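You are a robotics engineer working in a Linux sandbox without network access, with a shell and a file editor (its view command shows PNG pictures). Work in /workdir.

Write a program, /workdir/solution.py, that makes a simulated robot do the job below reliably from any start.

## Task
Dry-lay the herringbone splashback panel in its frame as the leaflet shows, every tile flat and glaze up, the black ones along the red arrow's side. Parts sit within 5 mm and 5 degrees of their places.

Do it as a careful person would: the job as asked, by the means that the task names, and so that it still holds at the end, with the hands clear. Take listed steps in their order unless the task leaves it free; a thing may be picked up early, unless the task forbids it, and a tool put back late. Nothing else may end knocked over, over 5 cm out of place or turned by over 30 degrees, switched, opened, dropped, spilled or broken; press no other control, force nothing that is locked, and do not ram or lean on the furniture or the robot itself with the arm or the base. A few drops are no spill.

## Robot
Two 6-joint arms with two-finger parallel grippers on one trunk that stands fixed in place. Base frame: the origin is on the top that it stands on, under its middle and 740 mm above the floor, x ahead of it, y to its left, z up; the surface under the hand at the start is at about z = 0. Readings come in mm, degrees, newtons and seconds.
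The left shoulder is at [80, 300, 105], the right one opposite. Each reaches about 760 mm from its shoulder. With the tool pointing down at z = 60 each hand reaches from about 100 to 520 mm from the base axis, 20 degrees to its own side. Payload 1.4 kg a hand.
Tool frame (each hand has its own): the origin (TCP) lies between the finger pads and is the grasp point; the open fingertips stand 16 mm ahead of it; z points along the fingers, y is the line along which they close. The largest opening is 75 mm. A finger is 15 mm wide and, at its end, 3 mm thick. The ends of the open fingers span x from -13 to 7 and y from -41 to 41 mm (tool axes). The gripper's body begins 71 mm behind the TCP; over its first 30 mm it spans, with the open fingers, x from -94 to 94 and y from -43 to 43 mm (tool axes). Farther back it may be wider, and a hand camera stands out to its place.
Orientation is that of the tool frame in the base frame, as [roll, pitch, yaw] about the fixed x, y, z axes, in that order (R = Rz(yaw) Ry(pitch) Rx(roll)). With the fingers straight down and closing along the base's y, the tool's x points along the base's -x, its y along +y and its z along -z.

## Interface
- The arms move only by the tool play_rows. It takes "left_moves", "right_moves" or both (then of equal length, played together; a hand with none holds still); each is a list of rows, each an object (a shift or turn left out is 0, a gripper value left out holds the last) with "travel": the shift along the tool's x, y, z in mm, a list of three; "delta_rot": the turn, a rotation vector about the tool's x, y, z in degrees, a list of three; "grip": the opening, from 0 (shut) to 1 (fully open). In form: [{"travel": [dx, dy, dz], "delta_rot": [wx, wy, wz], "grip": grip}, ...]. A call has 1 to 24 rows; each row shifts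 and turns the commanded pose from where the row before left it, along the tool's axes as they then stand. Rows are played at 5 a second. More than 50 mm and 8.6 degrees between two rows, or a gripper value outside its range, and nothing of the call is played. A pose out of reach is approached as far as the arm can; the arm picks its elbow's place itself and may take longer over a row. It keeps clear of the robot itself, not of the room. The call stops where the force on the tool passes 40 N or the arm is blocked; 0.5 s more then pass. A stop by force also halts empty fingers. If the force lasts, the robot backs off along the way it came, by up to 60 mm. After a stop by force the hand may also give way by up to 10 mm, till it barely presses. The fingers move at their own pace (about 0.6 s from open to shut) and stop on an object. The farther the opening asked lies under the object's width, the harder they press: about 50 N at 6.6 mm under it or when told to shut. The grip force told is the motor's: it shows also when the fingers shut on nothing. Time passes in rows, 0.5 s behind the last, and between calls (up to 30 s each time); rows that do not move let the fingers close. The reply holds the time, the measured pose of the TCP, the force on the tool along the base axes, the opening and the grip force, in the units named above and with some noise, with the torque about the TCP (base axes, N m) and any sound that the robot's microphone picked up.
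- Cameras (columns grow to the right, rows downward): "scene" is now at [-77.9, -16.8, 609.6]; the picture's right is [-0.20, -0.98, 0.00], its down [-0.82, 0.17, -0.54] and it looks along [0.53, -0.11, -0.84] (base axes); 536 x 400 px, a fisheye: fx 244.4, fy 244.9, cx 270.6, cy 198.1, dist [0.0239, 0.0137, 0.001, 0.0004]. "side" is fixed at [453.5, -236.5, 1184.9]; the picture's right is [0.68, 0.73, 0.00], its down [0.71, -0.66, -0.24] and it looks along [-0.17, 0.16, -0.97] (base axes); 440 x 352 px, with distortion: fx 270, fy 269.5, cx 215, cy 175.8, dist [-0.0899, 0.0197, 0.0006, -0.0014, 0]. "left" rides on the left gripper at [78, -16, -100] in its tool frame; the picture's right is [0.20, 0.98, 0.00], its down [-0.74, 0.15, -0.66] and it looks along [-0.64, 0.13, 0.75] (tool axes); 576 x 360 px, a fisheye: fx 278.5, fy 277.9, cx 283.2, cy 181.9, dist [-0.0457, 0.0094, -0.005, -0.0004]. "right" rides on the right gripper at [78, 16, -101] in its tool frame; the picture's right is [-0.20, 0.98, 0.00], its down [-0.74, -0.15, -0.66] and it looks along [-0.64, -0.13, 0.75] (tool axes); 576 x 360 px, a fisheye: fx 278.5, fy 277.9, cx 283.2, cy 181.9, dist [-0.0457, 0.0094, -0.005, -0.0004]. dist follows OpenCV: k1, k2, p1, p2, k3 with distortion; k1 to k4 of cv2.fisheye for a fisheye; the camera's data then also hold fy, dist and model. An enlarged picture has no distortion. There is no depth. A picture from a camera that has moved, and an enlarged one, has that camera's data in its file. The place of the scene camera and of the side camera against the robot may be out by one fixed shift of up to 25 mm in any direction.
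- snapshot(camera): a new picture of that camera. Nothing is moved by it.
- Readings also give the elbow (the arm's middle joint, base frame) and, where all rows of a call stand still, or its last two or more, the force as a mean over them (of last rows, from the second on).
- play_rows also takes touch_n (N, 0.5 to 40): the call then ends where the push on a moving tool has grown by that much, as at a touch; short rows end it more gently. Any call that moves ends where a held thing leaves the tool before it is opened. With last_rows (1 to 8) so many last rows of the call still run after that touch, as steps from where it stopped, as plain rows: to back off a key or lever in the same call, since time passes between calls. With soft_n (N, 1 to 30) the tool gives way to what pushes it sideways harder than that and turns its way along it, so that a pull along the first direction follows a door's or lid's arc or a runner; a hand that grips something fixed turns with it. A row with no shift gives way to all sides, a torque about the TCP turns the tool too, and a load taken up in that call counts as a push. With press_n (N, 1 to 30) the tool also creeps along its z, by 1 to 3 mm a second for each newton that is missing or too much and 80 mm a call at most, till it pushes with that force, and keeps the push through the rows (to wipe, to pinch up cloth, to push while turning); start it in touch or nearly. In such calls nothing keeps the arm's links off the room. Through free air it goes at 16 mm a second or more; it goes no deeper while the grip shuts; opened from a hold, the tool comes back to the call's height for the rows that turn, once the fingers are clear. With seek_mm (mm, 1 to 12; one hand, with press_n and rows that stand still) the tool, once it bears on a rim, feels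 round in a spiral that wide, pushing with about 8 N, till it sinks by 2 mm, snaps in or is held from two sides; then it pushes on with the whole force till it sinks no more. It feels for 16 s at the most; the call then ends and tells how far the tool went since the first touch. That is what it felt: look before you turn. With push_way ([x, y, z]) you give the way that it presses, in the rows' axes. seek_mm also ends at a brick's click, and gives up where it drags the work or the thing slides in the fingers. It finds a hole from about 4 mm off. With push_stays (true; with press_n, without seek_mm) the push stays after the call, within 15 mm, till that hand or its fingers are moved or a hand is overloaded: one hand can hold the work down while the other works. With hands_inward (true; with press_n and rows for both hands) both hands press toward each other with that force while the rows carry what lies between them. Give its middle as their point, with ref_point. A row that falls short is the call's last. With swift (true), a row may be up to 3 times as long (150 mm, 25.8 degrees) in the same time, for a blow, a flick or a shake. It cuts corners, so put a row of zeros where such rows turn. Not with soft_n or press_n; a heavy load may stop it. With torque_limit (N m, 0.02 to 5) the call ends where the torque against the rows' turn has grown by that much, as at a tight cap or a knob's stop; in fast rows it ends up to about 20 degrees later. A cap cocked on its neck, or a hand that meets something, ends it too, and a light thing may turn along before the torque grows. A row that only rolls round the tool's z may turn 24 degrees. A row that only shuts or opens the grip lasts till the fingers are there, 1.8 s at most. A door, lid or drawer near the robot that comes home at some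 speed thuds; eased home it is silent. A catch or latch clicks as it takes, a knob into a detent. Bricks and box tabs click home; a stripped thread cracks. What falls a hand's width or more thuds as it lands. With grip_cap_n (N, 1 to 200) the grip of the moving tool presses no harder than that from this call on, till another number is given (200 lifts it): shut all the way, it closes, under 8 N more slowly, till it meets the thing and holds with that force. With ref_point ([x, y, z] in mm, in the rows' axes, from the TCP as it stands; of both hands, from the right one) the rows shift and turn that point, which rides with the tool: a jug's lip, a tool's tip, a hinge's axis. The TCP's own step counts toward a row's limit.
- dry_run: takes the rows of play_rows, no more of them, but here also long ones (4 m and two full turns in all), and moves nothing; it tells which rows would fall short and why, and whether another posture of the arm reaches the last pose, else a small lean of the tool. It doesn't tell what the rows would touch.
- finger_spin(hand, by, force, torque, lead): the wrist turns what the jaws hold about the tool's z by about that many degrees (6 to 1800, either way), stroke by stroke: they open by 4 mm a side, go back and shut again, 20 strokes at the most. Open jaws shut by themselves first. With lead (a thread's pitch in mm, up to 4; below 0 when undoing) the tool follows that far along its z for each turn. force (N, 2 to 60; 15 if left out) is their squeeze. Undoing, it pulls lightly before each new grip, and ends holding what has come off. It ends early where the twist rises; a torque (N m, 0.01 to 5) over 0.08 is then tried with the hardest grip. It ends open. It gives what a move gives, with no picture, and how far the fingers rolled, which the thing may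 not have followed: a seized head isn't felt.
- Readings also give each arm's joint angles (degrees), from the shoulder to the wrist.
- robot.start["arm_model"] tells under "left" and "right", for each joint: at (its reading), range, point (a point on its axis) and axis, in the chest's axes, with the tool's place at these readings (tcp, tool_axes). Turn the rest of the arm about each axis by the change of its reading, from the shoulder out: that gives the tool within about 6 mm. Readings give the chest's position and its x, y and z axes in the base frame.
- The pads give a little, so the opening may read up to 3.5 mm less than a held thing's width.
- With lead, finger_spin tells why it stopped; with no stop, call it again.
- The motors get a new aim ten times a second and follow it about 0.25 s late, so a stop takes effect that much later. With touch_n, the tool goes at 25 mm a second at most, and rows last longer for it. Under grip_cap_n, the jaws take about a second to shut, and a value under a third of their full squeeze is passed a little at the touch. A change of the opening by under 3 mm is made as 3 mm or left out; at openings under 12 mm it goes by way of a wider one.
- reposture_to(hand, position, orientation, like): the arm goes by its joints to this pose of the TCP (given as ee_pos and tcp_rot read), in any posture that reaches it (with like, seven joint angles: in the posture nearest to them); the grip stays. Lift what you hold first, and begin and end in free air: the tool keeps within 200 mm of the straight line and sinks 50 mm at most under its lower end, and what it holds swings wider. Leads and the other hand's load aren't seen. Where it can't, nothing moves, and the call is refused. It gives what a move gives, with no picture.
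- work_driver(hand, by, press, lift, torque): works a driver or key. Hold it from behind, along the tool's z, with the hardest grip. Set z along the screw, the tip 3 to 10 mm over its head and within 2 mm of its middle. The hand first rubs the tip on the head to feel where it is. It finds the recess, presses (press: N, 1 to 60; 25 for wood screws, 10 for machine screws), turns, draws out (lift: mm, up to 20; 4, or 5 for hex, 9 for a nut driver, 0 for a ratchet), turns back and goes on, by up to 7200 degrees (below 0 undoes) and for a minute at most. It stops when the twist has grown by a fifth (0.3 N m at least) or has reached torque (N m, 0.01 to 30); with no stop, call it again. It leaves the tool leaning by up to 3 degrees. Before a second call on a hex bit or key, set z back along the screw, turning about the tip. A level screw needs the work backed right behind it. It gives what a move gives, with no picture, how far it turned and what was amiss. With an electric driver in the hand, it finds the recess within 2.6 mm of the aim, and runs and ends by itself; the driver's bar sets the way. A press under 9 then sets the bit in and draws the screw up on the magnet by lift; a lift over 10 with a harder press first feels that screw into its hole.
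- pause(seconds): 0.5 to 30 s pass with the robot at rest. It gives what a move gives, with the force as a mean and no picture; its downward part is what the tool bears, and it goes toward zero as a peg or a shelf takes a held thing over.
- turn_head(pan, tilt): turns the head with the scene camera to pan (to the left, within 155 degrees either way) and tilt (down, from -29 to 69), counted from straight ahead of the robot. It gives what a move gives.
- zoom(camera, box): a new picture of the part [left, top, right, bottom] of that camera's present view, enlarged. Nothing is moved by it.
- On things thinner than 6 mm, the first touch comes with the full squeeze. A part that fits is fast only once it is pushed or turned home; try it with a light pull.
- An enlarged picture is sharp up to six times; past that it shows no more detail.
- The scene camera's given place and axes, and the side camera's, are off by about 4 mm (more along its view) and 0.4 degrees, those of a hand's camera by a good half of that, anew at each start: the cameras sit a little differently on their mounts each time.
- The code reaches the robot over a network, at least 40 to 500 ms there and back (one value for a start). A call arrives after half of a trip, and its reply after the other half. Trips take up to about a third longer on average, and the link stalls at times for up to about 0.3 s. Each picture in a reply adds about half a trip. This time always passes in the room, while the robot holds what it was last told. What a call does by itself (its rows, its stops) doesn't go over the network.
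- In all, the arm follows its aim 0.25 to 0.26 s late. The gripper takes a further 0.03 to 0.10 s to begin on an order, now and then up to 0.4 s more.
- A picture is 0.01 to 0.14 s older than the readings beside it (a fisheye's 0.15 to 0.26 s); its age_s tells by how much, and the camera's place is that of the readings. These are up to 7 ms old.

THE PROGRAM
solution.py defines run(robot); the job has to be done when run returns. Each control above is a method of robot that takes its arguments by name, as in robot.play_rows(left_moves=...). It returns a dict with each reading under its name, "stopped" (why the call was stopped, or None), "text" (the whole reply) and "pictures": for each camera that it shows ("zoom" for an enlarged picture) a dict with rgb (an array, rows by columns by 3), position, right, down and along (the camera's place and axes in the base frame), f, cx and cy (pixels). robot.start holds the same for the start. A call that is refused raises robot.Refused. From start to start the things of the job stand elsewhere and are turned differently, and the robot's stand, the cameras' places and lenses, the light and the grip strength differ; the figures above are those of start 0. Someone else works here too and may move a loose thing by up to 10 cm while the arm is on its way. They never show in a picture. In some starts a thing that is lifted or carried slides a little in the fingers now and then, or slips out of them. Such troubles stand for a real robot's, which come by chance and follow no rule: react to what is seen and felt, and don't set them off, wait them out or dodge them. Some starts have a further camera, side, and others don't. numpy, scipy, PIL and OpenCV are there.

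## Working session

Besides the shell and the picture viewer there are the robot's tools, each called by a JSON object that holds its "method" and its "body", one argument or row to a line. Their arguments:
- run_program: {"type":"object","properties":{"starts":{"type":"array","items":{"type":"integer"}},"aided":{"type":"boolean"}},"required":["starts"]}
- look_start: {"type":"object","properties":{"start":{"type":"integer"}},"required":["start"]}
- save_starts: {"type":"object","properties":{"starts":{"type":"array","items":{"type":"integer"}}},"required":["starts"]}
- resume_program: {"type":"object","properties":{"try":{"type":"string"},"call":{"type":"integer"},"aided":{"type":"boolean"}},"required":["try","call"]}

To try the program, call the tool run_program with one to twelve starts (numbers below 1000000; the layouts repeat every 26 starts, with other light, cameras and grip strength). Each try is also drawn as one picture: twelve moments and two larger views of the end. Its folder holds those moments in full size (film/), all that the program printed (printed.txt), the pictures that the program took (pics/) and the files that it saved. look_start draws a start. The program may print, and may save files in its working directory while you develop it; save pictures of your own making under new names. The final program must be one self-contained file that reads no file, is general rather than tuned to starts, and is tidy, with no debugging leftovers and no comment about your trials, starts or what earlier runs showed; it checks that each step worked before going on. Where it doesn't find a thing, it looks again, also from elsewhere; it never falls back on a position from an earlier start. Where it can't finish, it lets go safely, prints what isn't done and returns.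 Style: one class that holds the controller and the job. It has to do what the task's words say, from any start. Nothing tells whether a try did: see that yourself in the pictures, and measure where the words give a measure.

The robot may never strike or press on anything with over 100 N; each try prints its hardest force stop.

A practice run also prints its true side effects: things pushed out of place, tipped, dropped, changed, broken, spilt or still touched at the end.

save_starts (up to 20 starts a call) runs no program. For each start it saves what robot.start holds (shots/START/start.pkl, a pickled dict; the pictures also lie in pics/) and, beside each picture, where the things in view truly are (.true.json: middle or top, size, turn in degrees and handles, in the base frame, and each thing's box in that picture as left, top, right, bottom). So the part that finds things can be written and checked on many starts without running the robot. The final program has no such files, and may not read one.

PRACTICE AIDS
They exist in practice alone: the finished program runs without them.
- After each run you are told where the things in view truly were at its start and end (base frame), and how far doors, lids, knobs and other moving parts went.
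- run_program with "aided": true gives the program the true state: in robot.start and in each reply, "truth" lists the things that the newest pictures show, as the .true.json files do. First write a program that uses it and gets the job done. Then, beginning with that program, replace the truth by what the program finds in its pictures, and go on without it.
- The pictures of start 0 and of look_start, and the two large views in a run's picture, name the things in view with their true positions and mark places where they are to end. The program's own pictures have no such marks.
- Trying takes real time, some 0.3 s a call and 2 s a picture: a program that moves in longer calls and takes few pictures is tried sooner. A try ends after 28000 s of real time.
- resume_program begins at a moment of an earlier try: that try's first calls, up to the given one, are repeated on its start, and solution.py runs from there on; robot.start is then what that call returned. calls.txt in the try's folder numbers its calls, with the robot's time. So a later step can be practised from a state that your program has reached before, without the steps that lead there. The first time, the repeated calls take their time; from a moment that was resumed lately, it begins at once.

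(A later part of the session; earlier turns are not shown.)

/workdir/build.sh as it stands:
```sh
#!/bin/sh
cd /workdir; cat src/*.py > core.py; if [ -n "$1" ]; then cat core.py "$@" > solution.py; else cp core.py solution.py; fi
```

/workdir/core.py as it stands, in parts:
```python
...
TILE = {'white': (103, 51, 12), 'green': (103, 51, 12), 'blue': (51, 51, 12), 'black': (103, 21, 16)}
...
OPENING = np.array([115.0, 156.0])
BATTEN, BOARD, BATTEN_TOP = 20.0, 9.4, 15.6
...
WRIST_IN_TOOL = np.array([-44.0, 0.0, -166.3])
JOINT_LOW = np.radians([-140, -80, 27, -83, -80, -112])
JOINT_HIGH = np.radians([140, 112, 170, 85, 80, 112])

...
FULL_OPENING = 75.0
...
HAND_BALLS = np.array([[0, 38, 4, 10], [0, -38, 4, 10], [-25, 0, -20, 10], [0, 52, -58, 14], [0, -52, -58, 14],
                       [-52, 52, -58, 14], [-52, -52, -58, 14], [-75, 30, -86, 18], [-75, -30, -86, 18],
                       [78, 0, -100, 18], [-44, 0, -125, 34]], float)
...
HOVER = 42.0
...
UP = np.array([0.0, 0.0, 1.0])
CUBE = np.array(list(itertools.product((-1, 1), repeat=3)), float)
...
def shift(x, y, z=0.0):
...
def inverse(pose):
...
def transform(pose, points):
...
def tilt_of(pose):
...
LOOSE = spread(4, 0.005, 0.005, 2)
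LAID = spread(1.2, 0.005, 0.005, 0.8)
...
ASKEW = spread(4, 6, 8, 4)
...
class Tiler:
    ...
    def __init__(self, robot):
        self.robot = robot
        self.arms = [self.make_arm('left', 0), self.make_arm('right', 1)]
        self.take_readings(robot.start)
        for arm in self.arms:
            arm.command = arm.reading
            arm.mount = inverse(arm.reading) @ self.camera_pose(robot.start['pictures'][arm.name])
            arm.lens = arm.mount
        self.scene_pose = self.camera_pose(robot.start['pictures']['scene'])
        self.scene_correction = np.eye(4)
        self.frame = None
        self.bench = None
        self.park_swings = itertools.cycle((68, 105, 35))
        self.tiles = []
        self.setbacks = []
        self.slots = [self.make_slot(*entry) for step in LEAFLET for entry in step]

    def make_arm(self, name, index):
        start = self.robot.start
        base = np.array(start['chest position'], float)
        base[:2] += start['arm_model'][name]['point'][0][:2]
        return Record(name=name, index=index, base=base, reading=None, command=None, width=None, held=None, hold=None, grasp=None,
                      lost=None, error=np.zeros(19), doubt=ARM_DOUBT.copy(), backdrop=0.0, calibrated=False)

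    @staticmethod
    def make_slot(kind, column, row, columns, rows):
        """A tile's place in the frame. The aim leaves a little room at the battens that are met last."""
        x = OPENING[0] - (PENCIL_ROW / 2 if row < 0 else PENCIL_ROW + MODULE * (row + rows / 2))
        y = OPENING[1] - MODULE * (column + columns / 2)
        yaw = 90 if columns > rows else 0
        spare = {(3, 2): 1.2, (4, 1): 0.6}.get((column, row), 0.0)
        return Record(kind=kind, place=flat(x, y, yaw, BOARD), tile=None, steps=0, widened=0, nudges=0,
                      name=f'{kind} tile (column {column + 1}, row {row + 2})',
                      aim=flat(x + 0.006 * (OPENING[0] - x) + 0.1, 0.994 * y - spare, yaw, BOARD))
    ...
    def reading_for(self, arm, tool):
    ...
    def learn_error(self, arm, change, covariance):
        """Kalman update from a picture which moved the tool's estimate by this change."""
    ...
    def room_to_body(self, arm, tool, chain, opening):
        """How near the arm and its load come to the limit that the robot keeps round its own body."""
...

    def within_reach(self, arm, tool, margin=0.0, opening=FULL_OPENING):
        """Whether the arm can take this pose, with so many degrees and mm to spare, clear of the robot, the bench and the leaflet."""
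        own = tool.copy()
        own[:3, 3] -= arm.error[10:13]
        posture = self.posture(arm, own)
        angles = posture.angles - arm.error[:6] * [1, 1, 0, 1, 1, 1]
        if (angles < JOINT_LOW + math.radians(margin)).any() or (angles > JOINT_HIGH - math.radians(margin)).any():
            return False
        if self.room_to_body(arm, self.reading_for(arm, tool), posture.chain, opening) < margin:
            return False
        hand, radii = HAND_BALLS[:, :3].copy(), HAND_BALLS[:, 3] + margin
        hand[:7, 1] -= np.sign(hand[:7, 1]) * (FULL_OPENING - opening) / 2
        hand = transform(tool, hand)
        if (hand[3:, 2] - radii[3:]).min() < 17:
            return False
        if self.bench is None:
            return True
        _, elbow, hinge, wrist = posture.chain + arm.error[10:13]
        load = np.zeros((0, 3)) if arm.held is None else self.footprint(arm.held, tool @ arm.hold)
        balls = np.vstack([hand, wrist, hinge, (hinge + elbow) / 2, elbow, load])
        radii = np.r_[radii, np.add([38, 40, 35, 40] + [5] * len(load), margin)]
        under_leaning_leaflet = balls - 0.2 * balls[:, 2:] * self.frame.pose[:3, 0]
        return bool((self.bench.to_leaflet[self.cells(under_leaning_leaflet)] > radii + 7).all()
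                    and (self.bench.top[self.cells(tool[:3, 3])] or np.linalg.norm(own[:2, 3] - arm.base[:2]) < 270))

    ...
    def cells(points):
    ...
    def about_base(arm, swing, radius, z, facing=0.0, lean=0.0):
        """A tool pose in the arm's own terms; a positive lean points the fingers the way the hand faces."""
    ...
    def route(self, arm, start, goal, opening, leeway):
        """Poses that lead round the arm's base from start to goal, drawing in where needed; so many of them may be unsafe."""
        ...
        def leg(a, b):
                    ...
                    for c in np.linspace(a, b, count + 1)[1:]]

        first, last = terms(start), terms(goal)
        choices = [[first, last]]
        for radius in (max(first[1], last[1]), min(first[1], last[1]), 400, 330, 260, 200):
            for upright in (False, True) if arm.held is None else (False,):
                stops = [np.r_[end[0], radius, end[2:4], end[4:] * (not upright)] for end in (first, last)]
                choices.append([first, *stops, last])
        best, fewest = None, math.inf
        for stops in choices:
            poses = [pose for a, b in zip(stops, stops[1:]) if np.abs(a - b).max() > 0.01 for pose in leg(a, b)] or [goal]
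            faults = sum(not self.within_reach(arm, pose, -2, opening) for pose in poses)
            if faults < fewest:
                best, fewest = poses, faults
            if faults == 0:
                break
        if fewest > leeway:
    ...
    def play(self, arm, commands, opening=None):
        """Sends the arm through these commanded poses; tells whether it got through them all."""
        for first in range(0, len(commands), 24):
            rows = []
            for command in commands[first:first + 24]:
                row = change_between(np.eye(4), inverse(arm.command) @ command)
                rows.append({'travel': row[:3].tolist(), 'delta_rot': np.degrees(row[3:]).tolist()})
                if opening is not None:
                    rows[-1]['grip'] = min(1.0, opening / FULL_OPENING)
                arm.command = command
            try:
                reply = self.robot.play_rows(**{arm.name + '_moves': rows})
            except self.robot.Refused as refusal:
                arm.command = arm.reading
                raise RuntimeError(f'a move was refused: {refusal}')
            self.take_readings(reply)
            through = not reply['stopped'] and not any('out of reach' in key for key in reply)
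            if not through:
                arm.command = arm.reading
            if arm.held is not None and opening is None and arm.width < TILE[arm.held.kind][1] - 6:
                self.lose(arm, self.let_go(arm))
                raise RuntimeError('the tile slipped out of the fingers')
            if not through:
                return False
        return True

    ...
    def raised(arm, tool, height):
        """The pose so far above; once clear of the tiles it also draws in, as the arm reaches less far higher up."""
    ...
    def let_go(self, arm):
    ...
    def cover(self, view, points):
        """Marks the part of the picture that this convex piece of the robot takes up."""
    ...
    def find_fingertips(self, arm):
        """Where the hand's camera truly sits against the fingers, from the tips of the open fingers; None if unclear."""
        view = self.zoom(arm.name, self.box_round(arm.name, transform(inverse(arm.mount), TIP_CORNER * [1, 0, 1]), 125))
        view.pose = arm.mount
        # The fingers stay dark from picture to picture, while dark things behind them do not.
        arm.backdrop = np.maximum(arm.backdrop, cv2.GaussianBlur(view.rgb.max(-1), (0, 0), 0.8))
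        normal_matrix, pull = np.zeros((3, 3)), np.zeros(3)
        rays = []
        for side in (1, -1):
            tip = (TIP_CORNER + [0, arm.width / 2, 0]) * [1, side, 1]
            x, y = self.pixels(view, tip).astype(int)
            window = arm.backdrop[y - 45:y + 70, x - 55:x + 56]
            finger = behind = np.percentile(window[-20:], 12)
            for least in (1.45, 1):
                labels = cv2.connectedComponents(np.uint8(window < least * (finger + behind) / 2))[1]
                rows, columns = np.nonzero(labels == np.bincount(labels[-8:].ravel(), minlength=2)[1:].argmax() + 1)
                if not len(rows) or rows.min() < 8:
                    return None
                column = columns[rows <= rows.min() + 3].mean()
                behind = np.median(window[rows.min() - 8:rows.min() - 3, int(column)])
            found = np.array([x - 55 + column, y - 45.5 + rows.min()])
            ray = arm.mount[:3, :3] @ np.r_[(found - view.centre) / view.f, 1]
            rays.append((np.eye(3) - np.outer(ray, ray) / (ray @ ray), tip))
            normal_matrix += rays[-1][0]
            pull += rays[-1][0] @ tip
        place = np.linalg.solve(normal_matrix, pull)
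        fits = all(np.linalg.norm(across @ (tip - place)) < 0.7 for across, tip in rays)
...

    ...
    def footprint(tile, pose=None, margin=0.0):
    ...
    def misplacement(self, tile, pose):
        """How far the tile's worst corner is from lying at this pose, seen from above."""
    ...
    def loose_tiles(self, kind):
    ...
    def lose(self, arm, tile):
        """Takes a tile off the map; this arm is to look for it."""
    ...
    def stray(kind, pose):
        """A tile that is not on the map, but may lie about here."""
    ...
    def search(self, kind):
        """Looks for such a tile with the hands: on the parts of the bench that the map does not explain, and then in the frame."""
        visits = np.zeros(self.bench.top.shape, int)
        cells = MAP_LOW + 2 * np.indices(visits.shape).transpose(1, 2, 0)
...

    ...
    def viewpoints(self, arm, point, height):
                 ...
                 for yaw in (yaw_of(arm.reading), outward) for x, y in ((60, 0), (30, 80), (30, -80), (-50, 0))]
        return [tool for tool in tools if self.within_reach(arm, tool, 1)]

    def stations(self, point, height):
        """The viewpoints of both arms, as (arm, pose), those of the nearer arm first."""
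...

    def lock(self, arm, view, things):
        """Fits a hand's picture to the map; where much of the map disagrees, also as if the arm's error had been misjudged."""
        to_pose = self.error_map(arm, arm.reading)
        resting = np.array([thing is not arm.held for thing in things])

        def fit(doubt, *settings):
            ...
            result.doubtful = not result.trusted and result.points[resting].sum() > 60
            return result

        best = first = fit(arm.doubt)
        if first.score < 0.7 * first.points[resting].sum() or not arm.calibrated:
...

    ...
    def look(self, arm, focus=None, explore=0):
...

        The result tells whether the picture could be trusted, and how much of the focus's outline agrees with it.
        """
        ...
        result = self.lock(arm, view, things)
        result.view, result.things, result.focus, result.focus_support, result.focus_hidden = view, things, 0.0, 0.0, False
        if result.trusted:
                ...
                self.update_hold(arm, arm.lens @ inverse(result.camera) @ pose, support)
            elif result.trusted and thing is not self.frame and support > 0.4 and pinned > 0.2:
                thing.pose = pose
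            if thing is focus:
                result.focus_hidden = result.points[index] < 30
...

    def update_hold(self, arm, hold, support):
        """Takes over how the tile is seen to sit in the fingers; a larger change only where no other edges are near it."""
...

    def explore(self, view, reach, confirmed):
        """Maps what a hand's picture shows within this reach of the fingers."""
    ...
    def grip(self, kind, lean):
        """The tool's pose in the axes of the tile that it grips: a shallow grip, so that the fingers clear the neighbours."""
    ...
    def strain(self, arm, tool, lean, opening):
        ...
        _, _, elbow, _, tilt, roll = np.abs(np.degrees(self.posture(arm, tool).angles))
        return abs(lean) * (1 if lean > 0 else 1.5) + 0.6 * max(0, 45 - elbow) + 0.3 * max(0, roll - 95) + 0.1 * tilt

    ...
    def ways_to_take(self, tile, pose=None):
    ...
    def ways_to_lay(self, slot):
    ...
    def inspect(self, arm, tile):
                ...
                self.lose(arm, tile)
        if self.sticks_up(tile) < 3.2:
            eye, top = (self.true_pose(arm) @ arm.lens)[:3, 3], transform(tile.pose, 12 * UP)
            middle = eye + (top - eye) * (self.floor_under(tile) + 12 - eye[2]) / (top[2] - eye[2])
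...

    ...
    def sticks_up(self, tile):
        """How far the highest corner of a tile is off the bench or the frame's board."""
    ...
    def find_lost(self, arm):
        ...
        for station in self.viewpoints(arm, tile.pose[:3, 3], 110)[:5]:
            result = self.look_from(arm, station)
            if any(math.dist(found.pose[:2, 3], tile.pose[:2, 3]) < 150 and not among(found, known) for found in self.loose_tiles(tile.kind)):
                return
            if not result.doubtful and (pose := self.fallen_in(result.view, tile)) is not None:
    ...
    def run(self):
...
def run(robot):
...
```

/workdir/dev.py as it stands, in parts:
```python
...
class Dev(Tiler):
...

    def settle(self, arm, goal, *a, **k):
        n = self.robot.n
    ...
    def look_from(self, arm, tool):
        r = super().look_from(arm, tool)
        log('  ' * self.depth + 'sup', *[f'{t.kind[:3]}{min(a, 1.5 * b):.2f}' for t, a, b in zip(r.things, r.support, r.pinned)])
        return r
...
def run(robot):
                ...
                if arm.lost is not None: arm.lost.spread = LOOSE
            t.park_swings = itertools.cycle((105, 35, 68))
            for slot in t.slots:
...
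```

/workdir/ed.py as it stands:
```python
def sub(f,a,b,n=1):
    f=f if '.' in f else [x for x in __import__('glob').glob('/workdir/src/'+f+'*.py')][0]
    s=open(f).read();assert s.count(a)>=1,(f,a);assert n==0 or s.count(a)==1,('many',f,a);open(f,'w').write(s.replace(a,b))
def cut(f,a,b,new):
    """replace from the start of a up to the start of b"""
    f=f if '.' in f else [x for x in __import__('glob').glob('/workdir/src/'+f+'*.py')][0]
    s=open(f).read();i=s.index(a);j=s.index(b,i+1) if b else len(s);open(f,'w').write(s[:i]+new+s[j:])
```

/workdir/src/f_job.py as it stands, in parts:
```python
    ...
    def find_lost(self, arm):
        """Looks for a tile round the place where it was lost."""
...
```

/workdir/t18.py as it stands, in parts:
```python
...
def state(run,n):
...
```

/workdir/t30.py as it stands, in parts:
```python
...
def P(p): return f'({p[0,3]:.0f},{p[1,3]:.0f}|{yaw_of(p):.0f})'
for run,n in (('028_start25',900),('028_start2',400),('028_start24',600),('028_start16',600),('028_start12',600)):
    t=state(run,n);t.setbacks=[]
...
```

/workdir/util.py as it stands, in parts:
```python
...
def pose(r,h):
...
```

```bash
cd /workdir && cp core.py core_old.py && python3 - <<'E'
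from ed import *
cut('b','    def within_reach(self','    @staticmethod\n    def cells(','''    def clearances(self, arm, tool, opening):
        """What a pose leaves to spare, in degrees or mm: at the joints' ends, the robot's body, the bench and the leaflet."""
        own, reading = shift(*-arm.error[10:13]) @ tool, self.reading_for(arm, tool)
        posture = self.posture(arm, own)
        for angles, slack in ((posture.angles, [3, 3, 0, 3, 3, 3]), (self.posture(arm, reading).angles, [0, 0, 9, 0, 0, 0])):
            yield (np.minimum(np.degrees(angles) - JOINT_LOW, JOINT_HIGH - np.degrees(angles)) + slack).min()
        yield self.room_to_body(arm, reading, posture.chain, opening)
        hand, radii = HAND_BALLS[:, :3].copy(), HAND_BALLS[:, 3]
        hand[:7, 1] -= np.sign(hand[:7, 1]) * (FULL_OPENING - opening) / 2
        hand = transform(tool, hand)
        yield (hand[3:, 2] - radii[3:]).min() - 17
        if self.bench is not None:
            _, elbow, hinge, wrist = posture.chain + arm.error[10:13]
            load = np.zeros((0, 3)) if arm.held is None else self.footprint(arm.held, tool @ arm.hold)
            balls = np.vstack([hand, wrist, hinge, (hinge + elbow) / 2, elbow, load])
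            under_leaning_leaflet = balls - 0.2 * balls[:, 2:] * self.frame.pose[:3, 0]
            yield (self.bench.to_leaflet[self.cells(under_leaning_leaflet)] - np.r_[radii, 38, 40, 35, 40, [5] * len(load)]).min() - 7
            if not self.bench.top[self.cells(tool[:3, 3])]:
                yield 270 - math.dist(own[:2, 3], arm.base[:2])

    def within_reach(self, arm, tool, margin=0.0, opening=FULL_OPENING):
        return all(clearance >= margin for clearance in self.clearances(arm, tool, opening))

''')
sub('a','''JOINT_LOW = np.radians([-140, -80, 27, -83, -80, -112])
JOINT_HIGH = np.radians([140, 112, 170, 85, 80, 112])''','''JOINT_LOW = np.array([-140, -80, 27, -83, -80, -112])
JOINT_HIGH = np.array([140, 112, 170, 85, 80, 112])''')
E
sed -n '/def route/,/return best/p' src/b_motion.py | wc -l; grep -n "leeway" src/*.py
```

```text
32
src/b_motion.py:111:    def route(self, arm, start, goal, opening, leeway):
src/b_motion.py:140:        if fewest > leeway:
src/b_motion.py:185:    def travel(self, arm, goal, opening=None, leeway=2):
src/b_motion.py:188:            poses = self.route(arm, self.true_pose(arm), goal, arm.width if opening is None else opening, leeway)
src/b_motion.py:243:            self.travel(arm, goal, leeway=math.inf)
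```

```bash
cd /workdir && python3 - <<'E'
from ed import *
sub('b','''    def route(self, arm, start, goal, opening, leeway):
        """Poses that lead round the arm's base from start to goal, drawing in where needed; so many of them may be unsafe."""''',
'''    def route(self, arm, start, goal, opening, leeway):
        """Poses that lead round the arm's base from start to goal, drawing in where needed, and with hardly less room than these two."""''')
cut('b','        best, fewest = None, math.inf','        return best\n','''        best, most = None, -math.inf
        at_ends = min(*self.clearances(arm, start, opening), *self.clearances(arm, goal, opening))
        for stops in choices:
            poses = [pose for a, b in zip(stops, stops[1:]) if np.abs(a - b).max() > 0.01 for pose in leg(a, b)] or [goal]
            room = min(min(self.clearances(arm, pose, opening)) for pose in poses)
            if room > most:
                best, most = poses, room
            if room > min(at_ends - 2, 8):
                break
        if most < min(at_ends, 0) - leeway:
            raise RuntimeError(f'no free way for the {arm.name} arm')
''')
sub('b','opening=None, leeway=2):','opening=None, leeway=4):')
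sub('e','0.6 * max(0, 45 - elbow)','0.9 * max(0, 58 - elbow)')
sub('d','''        return [tool for tool in tools if self.within_reach(arm, tool, 1)]''','''        return [tool for tool in tools if self.within_reach(arm, tool, 8)]''')
sub('d','''            elif result.trusted and thing is not self.frame and support > 0.4 and pinned > 0.2:
                thing.pose = pose''','''            elif result.trusted and thing is not self.frame and support > 0.4 and pinned > 0.2:
                if support * pinned * result.shown[index] > 0.45 or not self.leaves_place(thing, pose):
                    thing.pose = pose''')
sub('d','''    def update_hold(''','''    def leaves_place(self, tile, pose):
        """Whether this pose takes a laid tile well away from its place, which only a clear sight of it may do."""
        return tile.spread is LAID and math.dist(pose[:2, 3], (self.frame.pose @ tile.slot.aim)[:2, 3]) > 3 and self.misplacement(tile, pose) > 1.5

    def update_hold(''')
sub('d','''        for side in (1, -1):
            if not self.loose_tiles(kind):
                half = self.frame.pose @ shift(0, side * OPENING[1] / 2)
                arm = min(self.arms, key=lambda arm: math.dist(arm.base[:2], half[:2, 3]))
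                arm.lost = self.stray(kind, half)
                self.find_lost(arm)''','''        halves = [self.stray(kind, self.frame.pose @ shift(0, side * OPENING[1] / 2)) for side in (1, -1)]
        for tile in self.fallen[::-1] + halves:
            if tile.kind == kind and not self.loose_tiles(kind):
                arm = min(self.arms, key=lambda arm: math.dist(arm.base[:2], tile.pose[:2, 3]))
                arm.lost = self.stray(kind, tile.pose)
                self.find_lost(arm)''')
sub('d','on the parts of the bench that the map does not explain, and then in the frame."""','where the map does not explain the bench, where one fell, and in the frame."""')
sub('b','''                self.lose(arm, self.let_go(arm))
''','''                self.lose(arm, self.let_go(arm))
                self.fallen.append(self.stray(arm.lost.kind, arm.lost.pose))
''')
sub('a','''        self.setbacks = []
''','''        self.fallen = []
        self.setbacks = []
''')
E
grep -n "spread = \|spread, \|\.spread is\|tile.slot = \|tile.slot, " src/f_job.py | cut -c1-190
```

```text
44:            if tile.spread is PERCHED:
53:        arm.held, arm.hold, tile.spread = tile, inverse(self.true_pose(arm)) @ tile.pose, HELD
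77:        tile.pose, tile.spread = flat(*tile.pose[:2, 3], yaw_of(tile.pose)), LOOSE
196:        tile.slot, slot.tile, slot.nudges = slot, tile, 0
201:        tile.spread = ASKEW if tile.kind != 'black' else LOOSE if tile.slot is None else LAID
204:            if result.focus > 0.4 and tile.spread is ASKEW:
205:                tile.spread = 2 * result.focus_doubt
215:            tile.pose, tile.spread = flat(*middle[:2], yaw_of(tile.pose), middle[2] - 12), LOOSE if tile.slot is None else LAID
217:            tile.spread = PERCHED
242:        if (self.misplacement(tile, goal) > 16 or slot.nudges > (2 if tile.spread is PERCHED else 4)) and self.ways_to_take(tile):
243:            slot.tile, tile.slot, tile.spread = None, None, PERCHED if tile.spread is PERCHED else LOOSE
295:        if slot.tile is None or slot.tile.spread is not LAID:
308:                tile.slot, slot.tile, tile.spread = slot, tile, LAID if tile.spread is LOOSE else tile.spread
```

```bash
cd /workdir && python3 - <<'E'
from ed import *
cut('d','        result.view, result.things, result.focus','        return result\n\n    def leaves_place','''        result.view, result.focus, result.focus_support, result.focus_hidden, result.clear = view, 0.0, 0.0, False, []
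        if result.trusted:
            self.learn_error(arm, result.change, result.covariance)
            view.pose = result.camera
        confirmed = []
        for index, (thing, pose, support, pinned) in enumerate(zip(things, result.poses, result.support, result.pinned)):
            if thing is arm.held:
                self.update_hold(arm, arm.lens @ inverse(result.camera) @ pose, support)
            elif result.trusted and thing is not self.frame:
                credible = thing is focus or support * pinned * result.shown[index] > 0.45 or not self.leaves_place(thing, pose)
                if credible and support > 0.4 and pinned > 0.2:
                    thing.pose = pose
                if credible and min(support, 1.5 * pinned) > 0.7:
                    result.clear.append(thing)
                if thing.spread is LOOSE and support > 0.6 and result.sides[index] > 2:
                    confirmed.append(thing)
            if thing is focus:
                result.focus_hidden = result.points[index] < 30
                if result.trusted or thing is arm.held:
                    result.focus, result.focus_support, result.focus_doubt = min(support, 1.5 * pinned), support, result.doubts[index]
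        if explore:
            if arm.held is not None:
                self.cover(view, transform(arm.held.pose, CUBE * np.add(TILE[arm.held.kind], 4) / 2 + 7 * UP))
            self.explore(view, explore, confirmed)
''')
sub('d','''        The result tells whether the picture could be trusted, and how much of the focus's outline agrees with it.''',
'''        The result tells whether the picture could be trusted, which tiles were clear in it, and how much of the focus's outline agrees.''')
sub('f','''            result = self.look_from(arm, station)
            clear = [thing for thing, support, pinned in zip(result.things, result.support, result.pinned) if min(support, 1.5 * pinned) > 0.7]
''','''            clear = self.look_from(arm, station).clear
''')
sub('f','''            if result.focus > 0.4 and tile.spread is ASKEW:
                tile.spread = 2 * result.focus_doubt
''','''            if result.focus < 0.4 and tile.slot is not None:
                tile.pose = self.frame.pose @ tile.slot.aim
            elif result.focus > 0.4 and tile.spread is ASKEW:
                tile.spread = 2 * result.focus_doubt
''')
sub('f','''        if self.sticks_up(tile) < 3.2:
''','''        # A tile that does not lie flat rests on another tile or, less high, on a batten.
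        highest = max(transform(inverse(self.frame.pose), self.footprint(tile)), key=lambda corner: corner[2])
        if self.sticks_up(tile) < (3.2 if (np.abs(highest[:2]) > OPENING - 4).any() else 6):
''')
sub('dev.py',"""zip(r.things, r.support, r.pinned)""","""zip(self.things, r.support, r.pinned)""")
sub('dev.py',"""    def settle(self, arm""","""    def lock(self, arm, view, things):
        self.things = things
        return super().lock(arm, view, things)

    def settle(self, arm""")
sub('dev.py',"""            t.park_swings =""","""            vars(t).setdefault('fallen', [])
            t.park_swings =""")
E
./build.sh; cat t23.py | head -30
```

```text
import core,core_old,pickle,numpy as np,math
from reach import truth
from multiprocessing import Pool
def one(s):
    out=[]
    ts=[m.Tiler(m.Record(start=pickle.load(open(f'shots/{s}/start.pkl','rb')))) for m in (core_old,core)]
    for m in truth(s):
        k=[k for k in core.TILE if k in m['name']]
        if not k: continue
        pose=core.flat(*m['centre'][:2],m['yaw'])
        w=[t.ways(k[0],[(0,p) for p in t.alike_poses(k[0],pose)]) for t in ts]
        c=[min([v[0] for v in x.values()] or [999]) for x in w]
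        if c[1]>c[0]+8: out.append(f"{s} {k[0]} {m['centre'][:2]} {m['yaw']} {c[0]:.0f}->{c[1]:.0f} {list(w[1])}")
    return out
for o in Pool(8).map(one,range(26)):
    for l in o: print(l)
```

```bash
cd /workdir && cat > t36.py <<'E'
from t18 import *
import collections,time
def one(run):
    t=state(run,300);t.setbacks=[];out=[]
    for a in t.arms:a.held=None
    loose=[x for x in t.tiles if x.slot is None]
    lay=[]
    for s in t.slots:
        w=t.ways_to_lay(s);k=min(w,key=lambda k:w[k][0]) if w else None
        out.append('NONE' if not w else f'{k[1]}');
        if w: lay.append((k,w[k][1]@t.grip(s.kind,k[1])))
    goals={0:[],1:[]}
    for k,p in lay[::3]: goals[k[0]].append(t.raised(t.arms[k[0]],p,HOVER-BOARD))
    nov=0
    for x in loose:
        w=t.ways_to_take(x)
        if w:
            k=min(w,key=lambda k:w[k][0]);goals[k[0]].append(t.raised(t.arms[k[0]],w[k][1]@t.grip(x.kind,k[1]),HOVER))
        st=t.stations(x.pose[:3,3],110)
        nov+=not st
        if st: goals[st[0][0].index].append(st[0][1])
    nost=sum(not t.stations((t.frame.pose@s.aim)[:3,3],90) for s in t.slots)
    bad=[];n=0;random.seed(0);t0=time.time()
    for a in t.arms:
        G=goals[a.index]+[t.about_base(a,math.copysign(sw,a.base[1]),200,110) for sw in (68,105,35)]
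        for _ in range(40):
            p,q=random.sample(G,2);n+=1
            try:t.route(a,p,q,63,4)
            except RuntimeError: bad.append((a.index,p[:3,3].round(),round(180-tilt_of(p)),q[:3,3].round(),round(180-tilt_of(q))))
    return f'{run[4:]} leans {" ".join(out)} noview {nov} {nost} refused {len(bad)}/{n} {(time.time()-t0)/n:.2f}s {bad[:2]}'
runs=sorted(r[5:] for r in glob.glob('runs/030_start*'))+['028_start'+s for s in '16 20 22 23 2 5'.split()]
for l in Pool(8).map(one,runs):print(l.replace('array',''))
E
python3 t36.py
```

```text
start10 leans 0 0 0 0 0 0 0 0 0 0 0 0 0 0 0 0 0 noview 0 0 refused 0/80 0.06s []
start11 leans 0 0 0 0 0 0 0 0 0 0 0 0 0 0 0 0 0 noview 0 0 refused 0/80 0.06s []
start12 leans 0 0 0 0 0 0 0 0 0 0 0 0 0 0 0 0 0 noview 0 0 refused 0/80 0.09s []
start13 leans 0 0 0 0 0 0 0 0 0 0 0 0 0 0 0 0 0 noview 0 0 refused 0/80 0.07s []
start14 leans 0 0 0 0 0 0 0 0 0 0 0 0 0 0 0 0 0 noview 0 0 refused 0/80 0.06s []
start24 leans 0 0 0 0 0 0 0 0 0 0 0 0 0 0 0 0 0 noview 0 0 refused 0/80 0.13s []
start25 leans 0 0 0 0 0 0 0 0 0 0 0 0 0 0 0 0 0 noview 0 0 refused 0/80 0.07s []
start4 leans 0 0 0 0 0 0 0 0 0 0 0 0 0 0 0 0 0 noview 0 0 refused 1/80 0.12s [(1, ([ 501., -661.,   65.]), 38, ([  23., -153.,   66.]), 10)]
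start6 leans 0 0 0 0 0 0 0 0 0 0 0 0 0 0 0 0 0 noview 0 0 refused 0/80 0.06s []
start7 leans 0 0 0 0 0 0 0 0 0 0 0 0 0 0 0 0 0 noview 0 0 refused 0/80 0.10s []
start8 leans 0 0 0 0 0 0 0 0 0 0 0 0 0 0 0 0 0 noview 0 0 refused 0/80 0.07s []
start9 leans 0 0 0 0 0 0 0 0 0 0 0 0 0 0 0 0 0 noview 0 0 refused 0/80 0.09s []
start16 leans 0 0 0 0 0 0 0 0 0 0 0 0 0 0 -10 0 0 noview 0 0 refused 0/80 0.08s []
start20 leans 0 0 0 0 0 0 0 0 0 0 0 0 0 0 0 0 0 noview 0 0 refused 0/80 0.06s []
start22 leans 0 0 0 0 0 0 0 0 0 0 0 0 0 0 0 0 0 noview 0 0 refused 0/80 0.05s []
start23 leans 0 0 0 0 0 0 0 0 0 0 0 0 0 0 0 0 0 noview 0 0 refused 0/80 0.04s []
start2 leans 0 0 10 0 0 0 0 0 0 0 0 0 0 0 0 0 0 noview 0 0 refused 0/80 0.02s []
start5 leans 0 0 0 0 0 0 0 0 0 0 0 0 0 0 0 0 0 noview 0 0 refused 0/80 0.02s []
```

```bash
cd /workdir && ./build.sh dev.py && python3 -c "import solution"
```

```text
(no output)
```

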